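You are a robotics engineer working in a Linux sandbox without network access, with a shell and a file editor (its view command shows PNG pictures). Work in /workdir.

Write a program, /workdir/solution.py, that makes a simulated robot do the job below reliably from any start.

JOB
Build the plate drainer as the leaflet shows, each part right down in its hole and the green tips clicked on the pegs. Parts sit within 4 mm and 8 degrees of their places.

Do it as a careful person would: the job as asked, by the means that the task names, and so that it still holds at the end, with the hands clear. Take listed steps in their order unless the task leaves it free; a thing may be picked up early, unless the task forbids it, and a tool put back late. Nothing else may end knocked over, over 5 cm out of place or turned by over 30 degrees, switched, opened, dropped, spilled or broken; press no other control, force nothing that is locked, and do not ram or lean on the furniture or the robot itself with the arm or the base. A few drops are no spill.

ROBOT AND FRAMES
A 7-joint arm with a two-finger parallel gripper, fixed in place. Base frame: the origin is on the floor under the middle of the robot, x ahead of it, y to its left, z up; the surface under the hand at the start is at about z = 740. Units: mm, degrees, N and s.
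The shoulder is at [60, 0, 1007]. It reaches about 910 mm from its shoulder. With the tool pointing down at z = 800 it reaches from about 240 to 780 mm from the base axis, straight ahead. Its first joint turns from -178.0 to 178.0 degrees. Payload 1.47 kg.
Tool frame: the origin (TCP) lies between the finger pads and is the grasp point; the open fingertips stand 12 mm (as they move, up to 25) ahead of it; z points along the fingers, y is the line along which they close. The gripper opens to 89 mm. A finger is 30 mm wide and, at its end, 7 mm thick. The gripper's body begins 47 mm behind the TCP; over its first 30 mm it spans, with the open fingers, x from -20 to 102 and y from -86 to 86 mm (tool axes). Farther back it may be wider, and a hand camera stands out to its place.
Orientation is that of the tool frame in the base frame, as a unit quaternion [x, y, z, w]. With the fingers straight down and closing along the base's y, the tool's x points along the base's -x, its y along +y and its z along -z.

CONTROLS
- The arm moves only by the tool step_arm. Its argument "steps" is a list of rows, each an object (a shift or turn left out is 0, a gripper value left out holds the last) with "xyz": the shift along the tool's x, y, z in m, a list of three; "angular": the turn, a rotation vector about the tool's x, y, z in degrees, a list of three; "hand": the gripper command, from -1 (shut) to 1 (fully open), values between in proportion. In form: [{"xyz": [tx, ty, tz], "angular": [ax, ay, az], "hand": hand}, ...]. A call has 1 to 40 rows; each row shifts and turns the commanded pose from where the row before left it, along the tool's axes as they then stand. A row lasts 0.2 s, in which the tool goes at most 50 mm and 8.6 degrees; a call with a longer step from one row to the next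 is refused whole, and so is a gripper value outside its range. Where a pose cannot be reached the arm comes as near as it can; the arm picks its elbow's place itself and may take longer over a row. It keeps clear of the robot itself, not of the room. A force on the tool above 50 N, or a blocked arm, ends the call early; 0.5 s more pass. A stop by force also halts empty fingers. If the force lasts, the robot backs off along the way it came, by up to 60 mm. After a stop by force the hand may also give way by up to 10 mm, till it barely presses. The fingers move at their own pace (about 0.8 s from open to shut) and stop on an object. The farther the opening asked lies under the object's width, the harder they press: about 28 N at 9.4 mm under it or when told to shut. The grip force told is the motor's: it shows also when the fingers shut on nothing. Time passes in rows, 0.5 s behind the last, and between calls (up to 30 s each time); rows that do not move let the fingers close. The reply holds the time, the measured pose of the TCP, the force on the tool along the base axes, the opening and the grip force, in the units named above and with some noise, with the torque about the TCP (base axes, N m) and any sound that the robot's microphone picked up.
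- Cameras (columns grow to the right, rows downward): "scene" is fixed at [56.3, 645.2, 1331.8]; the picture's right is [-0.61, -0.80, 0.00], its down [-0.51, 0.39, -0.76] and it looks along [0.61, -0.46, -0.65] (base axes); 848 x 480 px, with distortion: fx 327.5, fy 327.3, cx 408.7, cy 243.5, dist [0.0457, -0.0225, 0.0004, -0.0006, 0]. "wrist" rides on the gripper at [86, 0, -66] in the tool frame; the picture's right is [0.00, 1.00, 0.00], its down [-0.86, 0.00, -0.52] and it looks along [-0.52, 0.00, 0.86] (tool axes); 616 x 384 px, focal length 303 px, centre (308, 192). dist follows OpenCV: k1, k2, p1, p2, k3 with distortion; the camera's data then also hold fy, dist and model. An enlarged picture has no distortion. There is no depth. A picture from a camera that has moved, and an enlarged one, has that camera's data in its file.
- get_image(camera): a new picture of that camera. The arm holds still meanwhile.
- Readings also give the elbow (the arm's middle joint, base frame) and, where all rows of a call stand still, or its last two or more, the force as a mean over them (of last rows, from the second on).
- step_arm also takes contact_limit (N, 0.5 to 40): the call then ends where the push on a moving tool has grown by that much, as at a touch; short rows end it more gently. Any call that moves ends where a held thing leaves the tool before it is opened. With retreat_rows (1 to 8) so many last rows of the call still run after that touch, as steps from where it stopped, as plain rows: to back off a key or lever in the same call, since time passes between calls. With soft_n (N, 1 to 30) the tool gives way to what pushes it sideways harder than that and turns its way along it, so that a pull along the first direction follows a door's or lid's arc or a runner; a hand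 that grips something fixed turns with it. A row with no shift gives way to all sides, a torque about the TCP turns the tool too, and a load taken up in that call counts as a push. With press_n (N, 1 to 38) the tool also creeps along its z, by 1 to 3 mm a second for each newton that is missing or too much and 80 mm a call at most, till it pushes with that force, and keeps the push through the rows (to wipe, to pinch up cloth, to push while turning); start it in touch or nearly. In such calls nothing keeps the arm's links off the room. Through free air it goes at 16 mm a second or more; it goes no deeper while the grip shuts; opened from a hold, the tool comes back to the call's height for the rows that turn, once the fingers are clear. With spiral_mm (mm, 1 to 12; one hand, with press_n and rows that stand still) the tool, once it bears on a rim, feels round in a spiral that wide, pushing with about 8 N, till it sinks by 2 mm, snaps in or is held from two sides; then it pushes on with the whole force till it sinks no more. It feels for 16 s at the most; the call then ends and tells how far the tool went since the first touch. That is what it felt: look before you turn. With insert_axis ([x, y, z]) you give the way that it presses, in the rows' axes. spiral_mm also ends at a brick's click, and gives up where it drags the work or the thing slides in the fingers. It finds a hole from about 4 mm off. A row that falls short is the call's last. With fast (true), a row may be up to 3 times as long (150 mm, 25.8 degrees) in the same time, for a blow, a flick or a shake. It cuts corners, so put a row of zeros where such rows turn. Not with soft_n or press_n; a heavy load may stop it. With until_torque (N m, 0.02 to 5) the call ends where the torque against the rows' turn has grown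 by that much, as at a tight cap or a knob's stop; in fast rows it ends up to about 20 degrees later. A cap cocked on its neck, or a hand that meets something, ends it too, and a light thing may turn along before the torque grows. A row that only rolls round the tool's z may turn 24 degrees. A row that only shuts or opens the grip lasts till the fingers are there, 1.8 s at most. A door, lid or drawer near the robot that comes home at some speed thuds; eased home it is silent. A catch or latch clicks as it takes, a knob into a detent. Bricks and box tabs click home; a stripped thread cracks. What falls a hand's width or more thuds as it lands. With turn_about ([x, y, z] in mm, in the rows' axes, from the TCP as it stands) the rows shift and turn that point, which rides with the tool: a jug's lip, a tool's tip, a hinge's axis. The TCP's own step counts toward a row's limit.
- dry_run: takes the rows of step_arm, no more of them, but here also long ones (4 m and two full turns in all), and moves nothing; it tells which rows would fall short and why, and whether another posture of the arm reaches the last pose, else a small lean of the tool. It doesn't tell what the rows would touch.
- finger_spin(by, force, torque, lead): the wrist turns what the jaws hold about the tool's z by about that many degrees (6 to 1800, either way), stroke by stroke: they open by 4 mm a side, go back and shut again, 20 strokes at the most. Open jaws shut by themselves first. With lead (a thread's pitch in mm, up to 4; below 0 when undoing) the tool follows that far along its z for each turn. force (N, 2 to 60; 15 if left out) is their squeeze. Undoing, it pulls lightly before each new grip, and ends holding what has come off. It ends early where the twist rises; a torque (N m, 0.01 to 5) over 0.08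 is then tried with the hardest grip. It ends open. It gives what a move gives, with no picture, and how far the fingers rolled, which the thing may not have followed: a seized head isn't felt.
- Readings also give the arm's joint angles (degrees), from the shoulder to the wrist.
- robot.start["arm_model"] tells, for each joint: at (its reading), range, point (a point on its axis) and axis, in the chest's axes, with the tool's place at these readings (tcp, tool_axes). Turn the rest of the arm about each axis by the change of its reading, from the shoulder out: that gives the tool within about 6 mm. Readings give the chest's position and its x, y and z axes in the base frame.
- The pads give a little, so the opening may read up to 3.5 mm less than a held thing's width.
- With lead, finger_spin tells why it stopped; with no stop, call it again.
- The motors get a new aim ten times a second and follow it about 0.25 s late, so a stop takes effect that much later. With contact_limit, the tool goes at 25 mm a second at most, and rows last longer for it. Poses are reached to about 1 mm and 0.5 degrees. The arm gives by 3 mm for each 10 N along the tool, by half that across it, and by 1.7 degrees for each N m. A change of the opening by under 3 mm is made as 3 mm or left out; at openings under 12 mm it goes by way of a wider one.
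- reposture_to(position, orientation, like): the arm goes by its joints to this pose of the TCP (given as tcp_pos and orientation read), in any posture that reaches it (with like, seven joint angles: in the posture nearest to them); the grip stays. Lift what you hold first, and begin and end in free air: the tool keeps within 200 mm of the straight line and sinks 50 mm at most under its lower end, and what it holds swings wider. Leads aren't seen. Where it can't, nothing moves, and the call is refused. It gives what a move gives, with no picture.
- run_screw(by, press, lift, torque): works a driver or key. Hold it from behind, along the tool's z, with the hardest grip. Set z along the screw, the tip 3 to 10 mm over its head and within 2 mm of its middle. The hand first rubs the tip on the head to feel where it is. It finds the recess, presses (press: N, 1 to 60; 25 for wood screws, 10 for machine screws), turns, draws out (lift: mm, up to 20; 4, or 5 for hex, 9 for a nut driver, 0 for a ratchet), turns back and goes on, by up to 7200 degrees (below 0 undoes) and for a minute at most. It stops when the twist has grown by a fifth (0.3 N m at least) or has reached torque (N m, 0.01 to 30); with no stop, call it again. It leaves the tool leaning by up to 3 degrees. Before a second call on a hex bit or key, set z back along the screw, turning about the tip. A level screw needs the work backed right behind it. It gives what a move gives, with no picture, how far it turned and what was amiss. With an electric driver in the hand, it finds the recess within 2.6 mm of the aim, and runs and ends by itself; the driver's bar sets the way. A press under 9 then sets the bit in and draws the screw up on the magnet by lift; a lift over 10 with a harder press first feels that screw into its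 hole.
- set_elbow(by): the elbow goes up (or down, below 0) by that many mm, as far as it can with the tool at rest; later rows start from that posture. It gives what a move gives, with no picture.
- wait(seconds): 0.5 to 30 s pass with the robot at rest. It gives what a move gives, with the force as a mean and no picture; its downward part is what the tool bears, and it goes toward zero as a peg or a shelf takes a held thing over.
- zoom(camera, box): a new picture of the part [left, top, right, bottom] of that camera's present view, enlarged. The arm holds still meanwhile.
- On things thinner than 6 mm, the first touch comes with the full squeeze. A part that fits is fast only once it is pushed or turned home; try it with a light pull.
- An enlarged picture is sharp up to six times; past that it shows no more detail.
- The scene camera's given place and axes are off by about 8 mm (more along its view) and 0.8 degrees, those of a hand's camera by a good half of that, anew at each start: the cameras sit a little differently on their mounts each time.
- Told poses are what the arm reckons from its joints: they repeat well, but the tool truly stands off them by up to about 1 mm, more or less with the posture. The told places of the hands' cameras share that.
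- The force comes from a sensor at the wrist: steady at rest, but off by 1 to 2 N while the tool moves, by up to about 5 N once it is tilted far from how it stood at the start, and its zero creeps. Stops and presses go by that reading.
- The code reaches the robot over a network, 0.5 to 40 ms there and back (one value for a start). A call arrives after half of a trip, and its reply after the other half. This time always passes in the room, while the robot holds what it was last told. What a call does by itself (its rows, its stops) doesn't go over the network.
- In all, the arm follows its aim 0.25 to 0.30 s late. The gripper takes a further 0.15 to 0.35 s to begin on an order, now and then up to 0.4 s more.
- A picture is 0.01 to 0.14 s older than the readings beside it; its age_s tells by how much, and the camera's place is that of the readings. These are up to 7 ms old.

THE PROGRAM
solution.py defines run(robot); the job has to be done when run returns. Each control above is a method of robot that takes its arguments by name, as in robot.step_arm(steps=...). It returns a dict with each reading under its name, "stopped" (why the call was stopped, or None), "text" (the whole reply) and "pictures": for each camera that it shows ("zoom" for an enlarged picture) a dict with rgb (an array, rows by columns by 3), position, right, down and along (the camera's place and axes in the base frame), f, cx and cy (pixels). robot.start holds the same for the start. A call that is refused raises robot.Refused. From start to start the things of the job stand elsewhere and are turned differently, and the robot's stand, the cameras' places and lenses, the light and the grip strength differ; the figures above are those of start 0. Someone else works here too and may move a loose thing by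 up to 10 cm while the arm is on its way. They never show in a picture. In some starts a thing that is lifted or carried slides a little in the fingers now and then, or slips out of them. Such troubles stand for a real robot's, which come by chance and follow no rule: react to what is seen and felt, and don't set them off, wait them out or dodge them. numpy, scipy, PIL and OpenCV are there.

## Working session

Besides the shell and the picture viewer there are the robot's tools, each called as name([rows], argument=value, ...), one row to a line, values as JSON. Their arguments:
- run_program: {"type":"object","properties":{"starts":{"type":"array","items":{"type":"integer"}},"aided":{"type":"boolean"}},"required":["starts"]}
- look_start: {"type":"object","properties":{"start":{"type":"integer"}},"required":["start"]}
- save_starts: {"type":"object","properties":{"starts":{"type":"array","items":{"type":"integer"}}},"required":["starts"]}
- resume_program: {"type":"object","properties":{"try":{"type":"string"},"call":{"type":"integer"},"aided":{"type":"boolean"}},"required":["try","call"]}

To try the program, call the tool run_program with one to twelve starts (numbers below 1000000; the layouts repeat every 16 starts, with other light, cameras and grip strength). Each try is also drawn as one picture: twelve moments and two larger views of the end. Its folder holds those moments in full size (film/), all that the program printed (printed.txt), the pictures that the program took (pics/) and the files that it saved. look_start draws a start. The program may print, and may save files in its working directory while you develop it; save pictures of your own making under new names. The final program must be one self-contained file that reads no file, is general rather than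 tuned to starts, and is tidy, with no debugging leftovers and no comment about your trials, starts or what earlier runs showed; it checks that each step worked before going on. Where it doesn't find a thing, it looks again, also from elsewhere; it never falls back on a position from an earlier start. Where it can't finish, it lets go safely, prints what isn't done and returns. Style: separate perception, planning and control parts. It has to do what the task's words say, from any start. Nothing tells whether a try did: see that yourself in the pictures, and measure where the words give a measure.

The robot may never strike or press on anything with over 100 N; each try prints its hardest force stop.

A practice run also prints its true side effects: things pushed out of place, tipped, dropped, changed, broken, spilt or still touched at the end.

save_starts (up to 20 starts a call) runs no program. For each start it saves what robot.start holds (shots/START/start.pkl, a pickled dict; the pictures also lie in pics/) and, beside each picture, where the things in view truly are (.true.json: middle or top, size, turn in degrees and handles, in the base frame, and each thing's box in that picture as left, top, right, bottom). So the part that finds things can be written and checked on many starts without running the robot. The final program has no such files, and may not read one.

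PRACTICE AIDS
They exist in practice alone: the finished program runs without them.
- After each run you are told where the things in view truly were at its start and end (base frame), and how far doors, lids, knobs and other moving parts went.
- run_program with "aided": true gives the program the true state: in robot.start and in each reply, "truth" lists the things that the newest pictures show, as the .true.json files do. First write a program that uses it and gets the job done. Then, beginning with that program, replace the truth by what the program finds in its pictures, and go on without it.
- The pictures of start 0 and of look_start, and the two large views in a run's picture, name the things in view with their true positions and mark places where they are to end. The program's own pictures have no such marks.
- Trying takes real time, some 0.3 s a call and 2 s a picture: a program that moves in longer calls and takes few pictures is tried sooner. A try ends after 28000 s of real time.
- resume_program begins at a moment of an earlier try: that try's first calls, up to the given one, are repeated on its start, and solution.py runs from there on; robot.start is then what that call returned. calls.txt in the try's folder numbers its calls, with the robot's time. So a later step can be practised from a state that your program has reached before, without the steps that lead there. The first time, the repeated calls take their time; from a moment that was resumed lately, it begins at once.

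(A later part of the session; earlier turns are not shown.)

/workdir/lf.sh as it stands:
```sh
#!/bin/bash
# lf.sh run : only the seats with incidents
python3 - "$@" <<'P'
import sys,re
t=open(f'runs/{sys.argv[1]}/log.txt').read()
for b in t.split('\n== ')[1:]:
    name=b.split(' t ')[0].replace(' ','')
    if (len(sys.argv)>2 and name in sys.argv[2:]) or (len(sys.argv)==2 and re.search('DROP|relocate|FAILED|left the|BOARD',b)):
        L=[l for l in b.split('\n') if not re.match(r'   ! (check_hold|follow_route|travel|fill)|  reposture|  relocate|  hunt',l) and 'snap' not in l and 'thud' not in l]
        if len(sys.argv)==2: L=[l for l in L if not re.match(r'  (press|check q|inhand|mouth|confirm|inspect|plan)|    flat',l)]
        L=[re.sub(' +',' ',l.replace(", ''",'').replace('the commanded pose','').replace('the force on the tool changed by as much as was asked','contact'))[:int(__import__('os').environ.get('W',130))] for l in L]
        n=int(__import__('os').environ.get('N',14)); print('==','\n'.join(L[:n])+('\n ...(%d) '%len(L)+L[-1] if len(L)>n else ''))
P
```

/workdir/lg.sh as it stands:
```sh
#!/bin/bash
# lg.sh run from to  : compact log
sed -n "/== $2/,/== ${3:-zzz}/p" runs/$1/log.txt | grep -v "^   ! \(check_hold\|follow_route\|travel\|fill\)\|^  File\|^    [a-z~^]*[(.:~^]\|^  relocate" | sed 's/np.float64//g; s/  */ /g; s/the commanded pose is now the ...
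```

run_program(starts=[51,53,54,55,57,62,49,50,52,56])

```text
start 51: the program ran to its end; ended at 721 s after 468 calls; force stops 0; side effects: none; picture: runs/029_start51/film.png
truly, at the start (base frame, mm): tall plate hoop middle [128.0, 635.0, 804.0], turned -45.0 degrees; tall plate hoop middle [175.0, 589.0, 804.0], turned -45.0 degrees; tall plate hoop middle [198.0, 565.0, 804.0], turned -45.0 degrees; tall plate hoop middle [245.0, 519.0, 804.0], turned -45.0 degrees; low saucer hoop middle [154.0, 610.0, 788.0], turned -45.0 degrees; low saucer hoop middle [224.0, 540.0, 788.0], turned -45.0 degrees; low saucer hoop middle [271.0, 493.0, 788.0], turned -45.0 degrees; glass peg middle [548.0, 152.0, 807.0], turned -45.0 degrees; glass peg middle [588.0, 112.0, 807.0], turned -45.0 degrees; glass peg middle [627.0, 73.0, 807.0], turned -45.0 degrees; glass peg middle [667.0, 33.0, 807.0], turned -45.0 degrees; cutlery pot middle [854.0, 239.0, 768.0], turned 127.0 degrees; pot drain insert middle [662.0, 194.0, 809.0], turned 133.0 degrees; peg tip middle [552.0, 100.0, 761.0], turned 32.0 degrees; peg tip middle [501.0, 23.0, 761.0], turned 26.0 degrees; peg tip middle [519.0, -39.0, 749.0], turned -41.0 degrees
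truly, at the end (base frame, mm): tall plate hoop middle [358.0, 362.0, 812.0], turned -45.0 degrees; tall plate hoop middle [337.0, 384.0, 812.0], turned -45.0 degrees; tall plate hoop middle [321.0, 401.0, 812.0], turned -45.0 degrees; tall plate hoop middle [297.0, 424.0, 812.0], turned -45.0 degrees; low saucer hoop middle [425.0, 297.0, 796.0], turned -45.0 degrees; low saucer hoop middle [404.0, 319.0, 796.0], turned -45.0 degrees; low saucer hoop middle [382.0, 339.0, 796.0], turned 135.0 degrees; glass peg middle [391.0, 483.0, 815.0], turned -30.0 degrees; glass peg middle [447.0, 426.0, 815.0], turned -15.0 degrees; glass peg middle [504.0, 370.0, 815.0], turned -144.0 degrees; glass peg middle [560.0, 313.0, 815.0], turned -151.0 degrees; cutlery pot middle [481.0, 241.0, 805.0], turned -29.0 degrees; pot drain insert middle [480.0, 240.0, 821.0], turned -135.0 degrees; peg tip middle [391.0, 483.0, 872.0], turned 24.0 degrees; peg tip middle [447.0, 426.0, 872.0], turned -62.0 degrees; peg tip middle [560.0, 313.0, 872.0], turned 153.0 degrees
The plate drainer is built.  insert {'relocate': 1, 'press 4 ': 13, 'press 7 ': 4, 'check q': 34, 'snap': 4, 'left the': 1}
cpu 52 calls 468

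start 53: the program ran to its end; ended at 645 s after 423 calls; force stops 0; side effects: none; picture: runs/029_start53/film.png
truly, at the start (base frame, mm): tall plate hoop middle [440.0, 558.0, 804.0], turned -90.0 degrees; tall plate hoop middle [440.0, 492.0, 804.0], turned -90.0 degrees; tall plate hoop middle [440.0, 459.0, 804.0], turned -90.0 degrees; tall plate hoop middle [440.0, 393.0, 804.0], turned -90.0 degrees; low saucer hoop middle [440.0, 522.0, 788.0], turned -90.0 degrees; low saucer hoop middle [440.0, 423.0, 788.0], turned -90.0 degrees; low saucer hoop middle [440.0, 357.0, 788.0], turned -90.0 degrees; glass peg middle [395.0, -80.0, 807.0], turned -90.0 degrees; glass peg middle [395.0, -136.0, 807.0], turned -90.0 degrees; glass peg middle [395.0, -192.0, 807.0], turned -90.0 degrees; glass peg middle [395.0, -248.0, 807.0], turned -90.0 degrees; cutlery pot middle [507.0, -186.0, 797.0], turned 89.0 degrees; pot drain insert middle [594.0, -136.0, 809.0], turned -162.0 degrees; peg tip middle [312.0, 0.0, 761.0], turned 146.0 degrees; peg tip middle [357.0, -101.0, 761.0], turned 135.0 degrees; peg tip middle [272.0, -202.0, 761.0], turned -18.0 degrees
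truly, at the end (base frame, mm): tall plate hoop middle [411.0, 204.0, 812.0], turned -90.0 degrees; tall plate hoop middle [411.0, 230.0, 812.0], turned -90.0 degrees; tall plate hoop middle [411.0, 258.0, 812.0], turned -90.0 degrees; tall plate hoop middle [410.0, 294.0, 812.0], turned -90.0 degrees; low saucer hoop middle [411.0, 140.0, 796.0], turned -90.0 degrees; low saucer hoop middle [411.0, 111.0, 796.0], turned -90.0 degrees; low saucer hoop middle [411.0, 170.0, 796.0], turned 90.0 degrees; glass peg middle [518.0, 265.0, 815.0], turned 155.0 degrees; glass peg middle [518.0, 184.0, 815.0], turned -44.0 degrees; glass peg middle [518.0, 105.0, 815.0], turned 115.0 degrees; glass peg middle [518.0, 24.0, 815.0], turned -46.0 degrees; cutlery pot middle [410.0, 30.0, 805.0], turned 147.0 degrees; pot drain insert middle [409.0, 30.0, 821.0], turned 2.0 degrees; peg tip middle [518.0, 265.0, 872.0], turned 164.0 degrees; peg tip middle [518.0, 184.0, 872.0], turned 148.0 degrees; peg tip middle [518.0, 105.0, 872.0], turned 41.0 degrees
The plate drainer is built.  insert {'relocate': 1, 'press 4 ': 14, 'press 7 ': 4, 'check q': 34, 'snap': 4}
cpu 41 calls 423

start 54: the program ran to its end; ended at 916 s after 557 calls; force stops 0; side effects: none; picture: runs/029_start54/film.png
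truly, at the start (base frame, mm): tall plate hoop middle [22.0, 741.0, 804.0], turned -45.0 degrees; tall plate hoop middle [69.0, 695.0, 804.0], turned -45.0 degrees; tall plate hoop middle [92.0, 671.0, 804.0], turned -45.0 degrees; tall plate hoop middle [139.0, 625.0, 804.0], turned -45.0 degrees; low saucer hoop middle [48.0, 716.0, 788.0], turned -45.0 degrees; low saucer hoop middle [118.0, 646.0, 788.0], turned -45.0 degrees; low saucer hoop middle [165.0, 599.0, 788.0], turned -45.0 degrees; glass peg middle [442.0, 258.0, 807.0], turned -45.0 degrees; glass peg middle [482.0, 218.0, 807.0], turned -45.0 degrees; glass peg middle [521.0, 179.0, 807.0], turned -45.0 degrees; glass peg middle [561.0, 139.0, 807.0], turned -45.0 degrees; cutlery pot middle [565.0, 306.0, 797.0], turned -150.0 degrees; pot drain insert middle [696.0, 432.0, 756.0], turned 130.0 degrees; peg tip middle [345.0, 238.0, 761.0], turned -74.0 degrees; peg tip middle [409.0, 126.0, 761.0], turned 70.0 degrees; peg tip middle [495.0, 158.0, 761.0], turned 49.0 degrees
truly, at the end (base frame, mm): tall plate hoop middle [253.0, 468.0, 812.0], turned -45.0 degrees; tall plate hoop middle [231.0, 491.0, 812.0], turned -45.0 degrees; tall plate hoop middle [210.0, 512.0, 812.0], turned -45.0 degrees; tall plate hoop middle [191.0, 530.0, 812.0], turned -45.0 degrees; low saucer hoop middle [317.0, 404.0, 796.0], turned -45.0 degrees; low saucer hoop middle [297.0, 424.0, 796.0], turned -45.0 degrees; low saucer hoop middle [276.0, 446.0, 796.0], turned 135.0 degrees; glass peg middle [341.0, 533.0, 815.0], turned 11.0 degrees; glass peg middle [398.0, 476.0, 815.0], turned -20.0 degrees; glass peg middle [454.0, 419.0, 815.0], turned -13.0 degrees; cutlery pot middle [384.0, 341.0, 811.0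], turned 78.0 degrees; pot drain insert middle [388.0, 338.0, 826.0], turned -38.0 degrees; peg tip middle [285.0, 589.0, 872.0], turned -42.0 degrees; peg tip middle [341.0, 533.0, 872.0], turned -75.0 degrees; peg tip middle [398.0, 476.0, 872.0], turned 13.0 degrees; peg tip middle [454.0, 420.0, 872.0], turned -42.0 degrees
Stopped: no insert could be found. Not done: insert.  insert {'relocate': 2, 'SHORT': 1, 'press 4 ': 13, 'press 7 ': 4, 'check q': 36, 'snap': 4}
cpu 74 calls 557

start 55: the program ran to its end; ended at 892 s after 521 calls; force stops 0; side effects: none; picture: runs/029_start55/film.png
truly, at the start (base frame, mm): tall plate hoop middle [22.0, 741.0, 804.0], turned -45.0 degrees; tall plate hoop middle [69.0, 695.0, 804.0], turned -45.0 degrees; tall plate hoop middle [92.0, 671.0, 804.0], turned -45.0 degrees; tall plate hoop middle [139.0, 625.0, 804.0], turned -45.0 degrees; low saucer hoop middle [48.0, 716.0, 788.0], turned -45.0 degrees; low saucer hoop middle [118.0, 646.0, 788.0], turned -45.0 degrees; low saucer hoop middle [165.0, 599.0, 788.0], turned -45.0 degrees; glass peg middle [442.0, 258.0, 807.0], turned -45.0 degrees; glass peg middle [482.0, 218.0, 807.0], turned -45.0 degrees; glass peg middle [521.0, 179.0, 807.0], turned -45.0 degrees; glass peg middle [561.0, 139.0, 807.0], turned -45.0 degrees; cutlery pot middle [514.0, 302.0, 797.0], turned -38.0 degrees; pot drain insert middle [625.0, 304.0, 809.0], turned 119.0 degrees; peg tip middle [312.0, 257.0, 761.0], turned 86.0 degrees; peg tip middle [425.0, 210.0, 761.0], turned -124.0 degrees; peg tip middle [507.0, 135.0, 761.0], turned -102.0 degrees
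truly, at the end (base frame, mm): tall plate hoop middle [252.0, 469.0, 812.0], turned -45.0 degrees; tall plate hoop middle [233.0, 488.0, 812.0], turned 135.0 degrees; tall plate hoop middle [212.0, 510.0, 812.0], turned -45.0 degrees; tall plate hoop middle [192.0, 529.0, 812.0], turned -45.0 degrees; low saucer hoop middle [319.0, 402.0, 796.0], turned -45.0 degrees; low saucer hoop middle [298.0, 424.0, 796.0], turned -45.0 degrees; low saucer hoop middle [276.0, 445.0, 796.0], turned 135.0 degrees; glass peg middle [285.0, 589.0, 815.0], turned 42.0 degrees; glass peg middle [341.0, 532.0, 815.0], turned 59.0 degrees; glass peg middle [398.0, 476.0, 815.0], turned -37.0 degrees; glass peg middle [454.0, 419.0, 815.0], turned -120.0 degrees; cutlery pot middle [375.0, 346.0, 805.0], turned -174.0 degrees; pot drain insert middle [374.0, 346.0, 821.0], turned 164.0 degrees; peg tip middle [285.0, 589.0, 872.0], turned 164.0 degrees; peg tip middle [341.0, 532.0, 872.0], turned -163.0 degrees; peg tip middle [398.0, 476.0, 872.0], turned -104.0 degrees
The plate drainer is built.  insert {'relocate': 3, 'SHORT': 1, 'press 4 ': 13, 'press 7 ': 4, 'check q': 34, 'snap': 4, 'left the': 1}
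cpu 102 calls 521

start 57: the program ran to its end; ended at 602 s after 402 calls; force stops 0; side effects: none; picture: runs/029_start57/film.png
truly, at the start (base frame, mm): tall plate hoop middle [-13.0, 777.0, 804.0], turned -45.0 degrees; tall plate hoop middle [34.0, 730.0, 804.0], turned -45.0 degrees; tall plate hoop middle [57.0, 707.0, 804.0], turned -45.0 degrees; tall plate hoop middle [104.0, 660.0, 804.0], turned -45.0 degrees; low saucer hoop middle [13.0, 751.0, 788.0], turned -45.0 degrees; low saucer hoop middle [83.0, 681.0, 788.0], turned -45.0 degrees; low saucer hoop middle [129.0, 634.0, 788.0], turned -45.0 degrees; glass peg middle [407.0, 293.0, 807.0], turned -45.0 degrees; glass peg middle [446.0, 254.0, 807.0], turned -45.0 degrees; glass peg middle [486.0, 214.0, 807.0], turned -45.0 degrees; glass peg middle [525.0, 175.0, 807.0], turned -45.0 degrees; cutlery pot middle [527.0, 405.0, 797.0], turned -13.0 degrees; pot drain insert middle [580.0, 290.0, 809.0], turned -45.0 degrees; peg tip middle [274.0, 267.0, 761.0], turned -48.0 degrees; peg tip middle [327.0, 175.0, 751.0], turned 91.0 degrees; peg tip middle [450.0, 200.0, 761.0], turned -139.0 degrees
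truly, at the end (base frame, mm): tall plate hoop middle [216.0, 504.0, 812.0], turned -45.0 degrees; tall plate hoop middle [196.0, 525.0, 812.0], turned -45.0 degrees; tall plate hoop middle [177.0, 545.0, 812.0], turned -45.0 degrees; tall plate hoop middle [153.0, 568.0, 812.0], turned -45.0 degrees; low saucer hoop middle [262.0, 459.0, 796.0], turned -45.0 degrees; low saucer hoop middle [240.0, 480.0, 796.0], turned -45.0 degrees; low saucer hoop middle [283.0, 438.0, 796.0], turned 135.0 degrees; glass peg middle [249.0, 625.0, 815.0], turned -12.0 degrees; glass peg middle [306.0, 568.0, 815.0], turned -47.0 degrees; glass peg middle [362.0, 511.0, 815.0], turned -60.0 degrees; glass peg middle [419.0, 455.0, 815.0], turned -63.0 degrees; cutlery pot middle [339.0, 382.0, 805.0], turned 28.0 degrees; pot drain insert middle [339.0, 382.0, 821.0], turned -119.0 degrees; peg tip middle [249.0, 624.0, 872.0], turned -136.0 degrees; peg tip middle [306.0, 568.0, 872.0], turned 51.0 degrees; peg tip middle [362.0, 511.0, 871.0], turned 130.0 degrees
The plate drainer is built.  insert {'press 4 ': 13, 'press 7 ': 4, 'check q': 34, 'snap': 4}
cpu 39 calls 402

start 62: the program ran to its end; ended at 720 s after 466 calls; force stops 0; side effects: none; picture: runs/029_start62/film.png
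truly, at the start (base frame, mm): tall plate hoop middle [22.0, 671.0, 804.0], turned -45.0 degrees; tall plate hoop middle [69.0, 624.0, 804.0], turned -45.0 degrees; tall plate hoop middle [92.0, 601.0, 804.0], turned -45.0 degrees; tall plate hoop middle [139.0, 554.0, 804.0], turned -45.0 degrees; low saucer hoop middle [48.0, 645.0, 788.0], turned -45.0 degrees; low saucer hoop middle [118.0, 575.0, 788.0], turned -45.0 degrees; low saucer hoop middle [165.0, 528.0, 788.0], turned -45.0 degrees; glass peg middle [442.0, 187.0, 807.0], turned -45.0 degrees; glass peg middle [482.0, 148.0, 807.0], turned -45.0 degrees; glass peg middle [521.0, 108.0, 807.0], turned -45.0 degrees; glass peg middle [561.0, 69.0, 807.0], turned -45.0 degrees; cutlery pot middle [564.0, 311.0, 797.0], turned -128.0 degrees; pot drain insert middle [633.0, 217.0, 809.0], turned -72.0 degrees; peg tip middle [351.0, 175.0, 761.0], turned -51.0 degrees; peg tip middle [386.0, 71.0, 761.0], turned -140.0 degrees; peg tip middle [482.0, 100.0, 761.0], turned 120.0 degrees
truly, at the end (base frame, mm): tall plate hoop middle [255.0, 396.0, 812.0], turned -45.0 degrees; tall plate hoop middle [234.0, 417.0, 812.0], turned -45.0 degrees; tall plate hoop middle [213.0, 439.0, 812.0], turned -45.0 degrees; tall plate hoop middle [191.0, 460.0, 812.0], turned -45.0 degrees; low saucer hoop middle [318.0, 332.0, 796.0], turned -45.0 degrees; low saucer hoop middle [298.0, 354.0, 796.0], turned -45.0 degrees; low saucer hoop middle [274.0, 376.0, 796.0], turned 135.0 degrees; glass peg middle [285.0, 518.0, 815.0], turned -4.0 degrees; glass peg middle [342.0, 462.0, 815.0], turned 43.0 degrees; glass peg middle [398.0, 405.0, 815.0], turned 14.0 degrees; glass peg middle [454.0, 349.0, 815.0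], turned -62.0 degrees; cutlery pot middle [375.0, 276.0, 805.0], turned 137.0 degrees; pot drain insert middle [374.0, 276.0, 821.0], turned 15.0 degrees; peg tip middle [285.0, 518.0, 872.0], turned 9.0 degrees; peg tip middle [342.0, 462.0, 872.0], turned 90.0 degrees; peg tip middle [398.0, 405.0, 872.0], turned 135.0 degrees
The plate drainer is built.  insert {'relocate': 2, 'press 4 ': 13, 'press 7 ': 4, 'check q': 34, 'snap': 4, 'left the': 2}
cpu 51 calls 466

start 49: the program ran to its end; ended at 584 s after 388 calls; force stops 0; side effects: none; picture: runs/029_start49/film.png
truly, at the start (base frame, mm): tall plate hoop middle [-13.0, 777.0, 804.0], turned -45.0 degrees; tall plate hoop middle [34.0, 730.0, 804.0], turned -45.0 degrees; tall plate hoop middle [57.0, 707.0, 804.0], turned -45.0 degrees; tall plate hoop middle [104.0, 660.0, 804.0], turned -45.0 degrees; low saucer hoop middle [13.0, 751.0, 788.0], turned -45.0 degrees; low saucer hoop middle [83.0, 681.0, 788.0], turned -45.0 degrees; low saucer hoop middle [129.0, 634.0, 788.0], turned -45.0 degrees; glass peg middle [407.0, 293.0, 807.0], turned -45.0 degrees; glass peg middle [446.0, 254.0, 807.0], turned -45.0 degrees; glass peg middle [486.0, 214.0, 807.0], turned -45.0 degrees; glass peg middle [525.0, 175.0, 807.0], turned -45.0 degrees; cutlery pot middle [607.0, 363.0, 797.0], turned 128.0 degrees; pot drain insert middle [547.0, 286.0, 809.0], turned -134.0 degrees; peg tip middle [273.0, 294.0, 761.0], turned 113.0 degrees; peg tip middle [349.0, 175.0, 761.0], turned -77.0 degrees; peg tip middle [457.0, 200.0, 761.0], turned -60.0 degrees
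truly, at the end (base frame, mm): tall plate hoop middle [222.0, 499.0, 812.0], turned -45.0 degrees; tall plate hoop middle [195.0, 526.0, 812.0], turned -45.0 degrees; tall plate hoop middle [177.0, 545.0, 812.0], turned -45.0 degrees; tall plate hoop middle [153.0, 568.0, 812.0], turned -45.0 degrees; low saucer hoop middle [262.0, 459.0, 796.0], turned -45.0 degrees; low saucer hoop middle [241.0, 481.0, 796.0], turned -45.0 degrees; low saucer hoop middle [283.0, 438.0, 796.0], turned 135.0 degrees; glass peg middle [250.0, 624.0, 815.0], turned -17.0 degrees; glass peg middle [306.0, 567.0, 815.0], turned -13.0 degrees; glass peg middle [363.0, 511.0, 815.0], turned 87.0 degrees; glass peg middle [419.0, 454.0, 815.0], turned 80.0 degrees; cutlery pot middle [339.0, 383.0, 805.0], turned 44.0 degrees; pot drain insert middle [339.0, 383.0, 821.0], turned -76.0 degrees; peg tip middle [250.0, 624.0, 872.0], turned -149.0 degrees; peg tip middle [306.0, 567.0, 872.0], turned 14.0 degrees; peg tip middle [363.0, 511.0, 872.0], turned -1.0 degrees
The plate drainer is built.  insert {'press 4 ': 13, 'press 7 ': 4, 'check q': 34, 'snap': 4}
cpu 37 calls 388

start 50: the program ran to its end; ended at 1130 s after 721 calls; force stops 0; side effects: none; picture: runs/029_start50/film.png
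truly, at the start (base frame, mm): tall plate hoop middle [-13.0, 777.0, 804.0], turned -45.0 degrees; tall plate hoop middle [34.0, 730.0, 804.0], turned -45.0 degrees; tall plate hoop middle [57.0, 707.0, 804.0], turned -45.0 degrees; tall plate hoop middle [104.0, 660.0, 804.0], turned -45.0 degrees; low saucer hoop middle [13.0, 751.0, 788.0], turned -45.0 degrees; low saucer hoop middle [83.0, 681.0, 788.0], turned -45.0 degrees; low saucer hoop middle [129.0, 634.0, 788.0], turned -45.0 degrees; glass peg middle [407.0, 293.0, 807.0], turned -45.0 degrees; glass peg middle [446.0, 254.0, 807.0], turned -45.0 degrees; glass peg middle [486.0, 214.0, 807.0], turned -45.0 degrees; glass peg middle [525.0, 175.0, 807.0], turned -45.0 degrees; cutlery pot middle [634.0, 343.0, 797.0], turned 55.0 degrees; pot drain insert middle [513.0, 387.0, 809.0], turned 32.0 degrees; peg tip middle [271.0, 258.0, 761.0], turned -117.0 degrees; peg tip middle [404.0, 216.0, 761.0], turned 19.0 degrees; peg tip middle [406.0, 74.0, 749.0], turned -42.0 degrees
truly, at the end (base frame, mm): tall plate hoop middle [220.0, 503.0, 812.0], turned -45.0 degrees; tall plate hoop middle [197.0, 526.0, 812.0], turned 135.0 degrees; tall plate hoop middle [175.0, 548.0, 812.0], turned -45.0 degrees; tall plate hoop middle [156.0, 567.0, 812.0], turned -45.0 degrees; low saucer hoop middle [263.0, 460.0, 796.0], turned -45.0 degrees; low saucer hoop middle [240.0, 483.0, 796.0], turned -45.0 degrees; low saucer hoop middle [283.0, 440.0, 796.0], turned 135.0 degrees; glass peg middle [250.0, 625.0, 815.0], turned -164.0 degrees; glass peg middle [306.0, 568.0, 815.0], turned -12.0 degrees; glass peg middle [362.0, 511.0, 815.0], turned -60.0 degrees; glass peg middle [420.0, 455.0, 815.0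], turned -79.0 degrees; cutlery pot middle [340.0, 382.0, 805.0], turned -128.0 degrees; pot drain insert middle [341.0, 382.0, 821.0], turned 13.0 degrees; peg tip middle [250.0, 625.0, 872.0], turned 149.0 degrees; peg tip middle [306.0, 568.0, 872.0], turned 9.0 degrees; peg tip middle [420.0, 455.0, 872.0], turned -120.0 degrees
The plate drainer is built.  insert {'relocate': 2, 'press 4 ': 38, 'press 7 ': 4, 'check q': 34, 'snap': 4}
cpu 93 calls 721

start 52: the program ran to its end; ended at 711 s after 445 calls; force stops 0; side effects: none; picture: runs/029_start52/film.png
truly, at the start (base frame, mm): tall plate hoop middle [93.0, 671.0, 804.0], turned -45.0 degrees; tall plate hoop middle [140.0, 624.0, 804.0], turned -45.0 degrees; tall plate hoop middle [163.0, 601.0, 804.0], turned -45.0 degrees; tall plate hoop middle [210.0, 554.0, 804.0], turned -45.0 degrees; low saucer hoop middle [119.0, 645.0, 788.0], turned -45.0 degrees; low saucer hoop middle [189.0, 575.0, 788.0], turned -45.0 degrees; low saucer hoop middle [235.0, 528.0, 788.0], turned -45.0 degrees; glass peg middle [513.0, 187.0, 807.0], turned -45.0 degrees; glass peg middle [552.0, 148.0, 807.0], turned -45.0 degrees; glass peg middle [592.0, 108.0, 807.0], turned -45.0 degrees; glass peg middle [631.0, 69.0, 807.0], turned -45.0 degrees; cutlery pot middle [592.0, 261.0, 797.0], turned 106.0 degrees; pot drain insert middle [720.0, 246.0, 809.0], turned -57.0 degrees; peg tip middle [398.0, 101.0, 751.0], turned 157.0 degrees; peg tip middle [499.0, 107.0, 761.0], turned -98.0 degrees; peg tip middle [501.0, -4.0, 749.0], turned -53.0 degrees
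truly, at the end (base frame, mm): tall plate hoop middle [326.0, 397.0, 812.0], turned -46.0 degrees; tall plate hoop middle [305.0, 417.0, 812.0], turned -45.0 degrees; tall plate hoop middle [285.0, 436.0, 812.0], turned -45.0 degrees; tall plate hoop middle [259.0, 462.0, 812.0], turned -45.0 degrees; low saucer hoop middle [388.0, 332.0, 796.0], turned -45.0 degrees; low saucer hoop middle [367.0, 353.0, 796.0], turned -45.0 degrees; low saucer hoop middle [347.0, 375.0, 796.0], turned 135.0 degrees; glass peg middle [355.0, 519.0, 815.0], turned -1.0 degrees; glass peg middle [412.0, 462.0, 815.0], turned -107.0 degrees; glass peg middle [469.0, 405.0, 815.0], turned -20.0 degrees; glass peg middle [525.0, 349.0, 815.0], turned -120.0 degrees; cutlery pot middle [446.0, 276.0, 805.0], turned -34.0 degrees; pot drain insert middle [445.0, 276.0, 821.0], turned 46.0 degrees; peg tip middle [412.0, 462.0, 872.0], turned 69.0 degrees; peg tip middle [469.0, 405.0, 872.0], turned 165.0 degrees; peg tip middle [355.0, 519.0, 872.0], turned -135.0 degrees
The plate drainer is built.  insert {'press 4 ': 13, 'press 7 ': 4, 'check q': 34, 'snap': 4}
cpu 44 calls 445

start 56: the program ran to its end; ended at 575 s after 384 calls; force stops 0; side effects: none; picture: runs/029_start56/film.png
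truly, at the start (base frame, mm): tall plate hoop middle [93.0, 741.0, 804.0], turned -45.0 degrees; tall plate hoop middle [140.0, 695.0, 804.0], turned -45.0 degrees; tall plate hoop middle [163.0, 671.0, 804.0], turned -45.0 degrees; tall plate hoop middle [210.0, 625.0, 804.0], turned -45.0 degrees; low saucer hoop middle [119.0, 716.0, 788.0], turned -45.0 degrees; low saucer hoop middle [189.0, 646.0, 788.0], turned -45.0 degrees; low saucer hoop middle [235.0, 599.0, 788.0], turned -45.0 degrees; glass peg middle [513.0, 258.0, 807.0], turned -45.0 degrees; glass peg middle [552.0, 218.0, 807.0], turned -45.0 degrees; glass peg middle [592.0, 179.0, 807.0], turned -45.0 degrees; glass peg middle [631.0, 139.0, 807.0], turned -45.0 degrees; cutlery pot middle [651.0, 354.0, 797.0], turned 13.0 degrees; pot drain insert middle [736.0, 306.0, 809.0], turned -1.0 degrees; peg tip middle [451.0, 236.0, 761.0], turned -35.0 degrees; peg tip middle [507.0, 190.0, 761.0], turned -63.0 degrees; peg tip middle [523.0, 97.0, 761.0], turned 73.0 degrees
truly, at the end (base frame, mm): tall plate hoop middle [325.0, 467.0, 812.0], turned -45.0 degrees; tall plate hoop middle [302.0, 491.0, 812.0], turned -45.0 degrees; tall plate hoop middle [286.0, 507.0, 812.0], turned -45.0 degrees; tall plate hoop middle [263.0, 529.0, 812.0], turned -45.0 degrees; low saucer hoop middle [390.0, 403.0, 796.0], turned -45.0 degrees; low saucer hoop middle [368.0, 425.0, 796.0], turned -45.0 degrees; low saucer hoop middle [347.0, 446.0, 796.0], turned 135.0 degrees; glass peg middle [355.0, 589.0, 815.0], turned 158.0 degrees; glass peg middle [412.0, 532.0, 815.0], turned 161.0 degrees; glass peg middle [469.0, 475.0, 815.0], turned -106.0 degrees; glass peg middle [526.0, 419.0, 815.0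], turned -104.0 degrees; cutlery pot middle [446.0, 347.0, 805.0], turned 106.0 degrees; pot drain insert middle [447.0, 347.0, 821.0], turned 29.0 degrees; peg tip middle [355.0, 589.0, 872.0], turned -14.0 degrees; peg tip middle [412.0, 532.0, 872.0], turned 179.0 degrees; peg tip middle [469.0, 475.0, 872.0], turned 143.0 degrees
The plate drainer is built.  insert {'press 4 ': 13, 'press 7 ': 4, 'check q': 34, 'snap': 4}
cpu 33 calls 384
```

```bash
cd /workdir; W=170 ./lg.sh 029_start54 'pot' | head -70
```

```text
== pot t 542.4 # 365
 plan 0.0 lean 1 twist 100 grasp 0 stop None cpu 0.2
 confirm q 0.91 moved [ 1.64 0.66 -0.04] tilt 0.4
 inhand q 0.85 foot [-0.07 -1.15 0.5 ] rot [ 0.64 -0.17 0. ] w 56.7
 mouth q 0.40 [ 0.26 -0.35 0.42] tilt 0.0
 press 4 #379 from [[-0.1, -0.2, 2.6]] to [[-0.0, 0.2, -9.8]] F [0.2, 0.6, -1.1] dt 2.1
 press 8 #380 from [[-0.0, 0.2, -9.8]] to [[1.1, -0.1, -18.2]] F [-0.7, -1.0, 6.8] dt 2.4
 check q 0.86 off [-0.13 -0.04 0.14] tilt 0.3
 check q 0.89 off [ 0.2 -0.23 0.64] tilt 0.2
== insert t 575.5 # 386
 inspect 0.54 [ 251. -281. -19.] [ 0.99 0.1 -0.13] 
 hunt insert [ 192. -287. -11.]
 strays 3 [(0.78, 250, -281, -19, 99, ''), (0.07, 200, -228, 69, 48, 'X')]
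 inspect 0.66 [ 251. -281. -20.] [ 0.98 0.12 -0.15] 
 -> insert [ 251. -281. -20.] 99 missing 0 
 plan 11.9 lean 30 twist 23 grasp 32 stop [ 28. -239. -10.] cpu 11.2
 confirm q 0.72 moved [-0.69 -2.65 -0.2 ] tilt 98.3
 inhand q 0.79 foot [-0.88 -0.18 -0.58] rot [-0.01 -0.49 0.05] w 6.8
 press 2.5 #416 from [[68.5, -65.7, 4.2]] to [[68.6, -65.4, -3.9]] F [-0.1, 0.1, 1.4] dt 3.3
 inspect 0.71 [ 28. -239. -10.] [ 0.01 -0.99 -0.15] 
 plan 5.1 lean 23 twist -73 grasp 10 stop None cpu 0.9
 confirm q 0.67 moved [-0.91 -0.44 0.2 ] tilt 97.6
 inhand q 0.50 foot [ 0.58 -0.15 0.19] rot [ 0.1 -0.76 0.37] w 15.7
 inhand q 0.51 foot [ 0.17 0.25 -0.34] rot [ 0.01 -0. 0.04] w 15.7
 mouth q 0.22 [0. 0. 0.] tilt 3.6
 press 4 #440 from [[0.3, -0.3, 2.4]] to [[0.6, -0.2, -9.7]] F [-0.6, 0.9, -0.4] dt 2.2
 press 8 #442 from [[0.2, -0.1, -84.1]] to [[0.5, 0.5, -91.2]] F [-0.4, 0.8, 6.7] dt 2.1
 check q 0.00 off [ 0. -0. 0.] tilt 0.0
 check q 0.00 off [ 0. -0. 0.] tilt 0.0
 check q 0.01 off [ 1.37 -0.52 -0.01] tilt 1.2
 check q 0.01 off [ 1.3 -0.41 3.52] tilt 1.1
 hunt insert [ -40. -115. -14.]
 strays 3 [(0.07, -51, -148, 52, 21, 'X')]
 strays 3 [(0.16, 97, 39, 67, 40, 'X'), (0.16, 96, -149, 70, 51, 'X'), (0.11, -45, -127, 54, 23, 'X')]
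 strays 3 []
 strays 3 []
 strays 3 []
 strays 3 []
 SHORT [2. 3. 2.] [-0. 0. 0.] [51.6, 44.3, 24.4, 60.8, 8.0, 59.3, 124.0]
 reposture [33.5, -11.3, 34.2] -> [71.0, -9.4, 0.9]
 strays 3 []
 strays 3 []
 -> low hoop [-39. -5. 19.] 0 missing 1 
 hunt insert [ 17. 369. 219.]
 strays 3 [(0.19, 29, 85, 114, 82, 'X')]
 strays 3 []
 strays 3 []
 strays 3 []
 strays 3 [(0.17, 100, -141, 67, 49, 'X')]
 strays 3 []
 strays 3 []
 strays 3 []
Stopped: no insert could be found. Not done: insert.
```

```bash
cd /workdir && for r in 51 53 55 62; do echo "#### $r"; N=8 W=140 ./lf.sh 029_start$r; done; echo "#### 50"; N=12 ./lf.sh 029_start50
```

```text
#### 51
== hoop 4 t 410.1 # 278
 #285 420.6 ['stopped in row 3: the held thing left the tool; is now the measured one'] [120.7, 645.1, 902.5] [-0.6, 0.1, -0.2] 0.0
 ! take Lost('the tall hoop was lost')
 strays 5 [(0.75, -10, 416, 30, 9), (0.34, 9, 188, 1, 91, 'X'), (0.3, -14, 189, 2, 94, 'X')]
 -> tall hoop [-10. 416. 33.] 9 missing 0 
#### 53
== pot t 540.5 # 359
 ! take Lost('the pot was lost')
 strays 3 [(0.9, 37, -246, 21, 0), (0.41, 30, -234, 4, 90, 'X'), (0.23, 176, -378, -7, 88, 'X')]
 -> pot [ 37. -246. 21.] 0 missing 0 
#### 55
== hoop 3 t 347.7 # 235
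 ! take Lost('the tall hoop was lost')
 #243 359.8 ['stopped in row 1: the held thing left the tool; is now the measured one'] [84.4, 685.9, 913.9] [0.2, 0.3, 1.1] 0.0
 SHORT [-207. -297. 166.] [ 10. -3. -23.] [72.4, 43.5, 21.2, 67.7, -7.7, 64.3, 46.9]
 strays 5 [(0.89, -17, 328, -10, 90), (0.34, -6, 316, -11, 91), (0.19, 5, 334, 36, 134, 'X')]
 -> tall hoop [-17. 331. -7.] 90 missing 0 
 ! take Lost('the tall hoop was lost')
 strays 5 [(0.87, -14, 329, -10, 91), (0.56, -11, 304, -3, 65, 'X'), (0.42, -10, 241, 8, 86)]
 ...(12)  -> tall hoop [-16. 331. -7.] 90 missing 0 
#### 62
== hoop 7 t 501.8 # 338
 #347 513.3 ['stopped in row 3: the held thing left the tool; is now the measured one'] [51.6, 640.4, 867.4] [-0.3, 0.3, -0.1] 0.0
 ! take Lost('the low hoop was lost')
 strays 5 [(0.75, -9, 374, 13, 11), (0.28, -18, 400, 23, 93), (0.24, -1, 400, 23, 89)]
 -> low hoop [ -9. 373. 19.] 9 missing 0 
 #375 570.9 ['stopped in row 3: the held thing left the tool; is now the measured one'] [66.8, 626.7, 861.4] [-0.1, 0.1, 0.1] 0.0
 ! take Lost('the low hoop was lost')
 strays 5 [(0.75, -9, 373, 13, 10), (0.28, -8, 389, 17, 38), (0.28, -20, 400, 28, 95)]
 ...(9)  -> low hoop [ -9. 372. 18.] 9 missing 0 
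#### 50
== hoop 3 t 427.6 # 270
 strays 5 [(0.85, -112, -527, -38, 90), (0.26, -189, -481, -40, 89), (0.22, -19, -762, 1, 91, 'X')]
 -> tall hoop [-111. -525. -33.] 90 missing 0 
 strays 5 [(0.82, -19, -528, -38, 90), (0.22, -14, -757, -1, 95, 'X'), (0.22, -4, -750, 8, 148, 'X')]
 -> tall hoop [ -22. -527. -33.] 90 missing 0 
```

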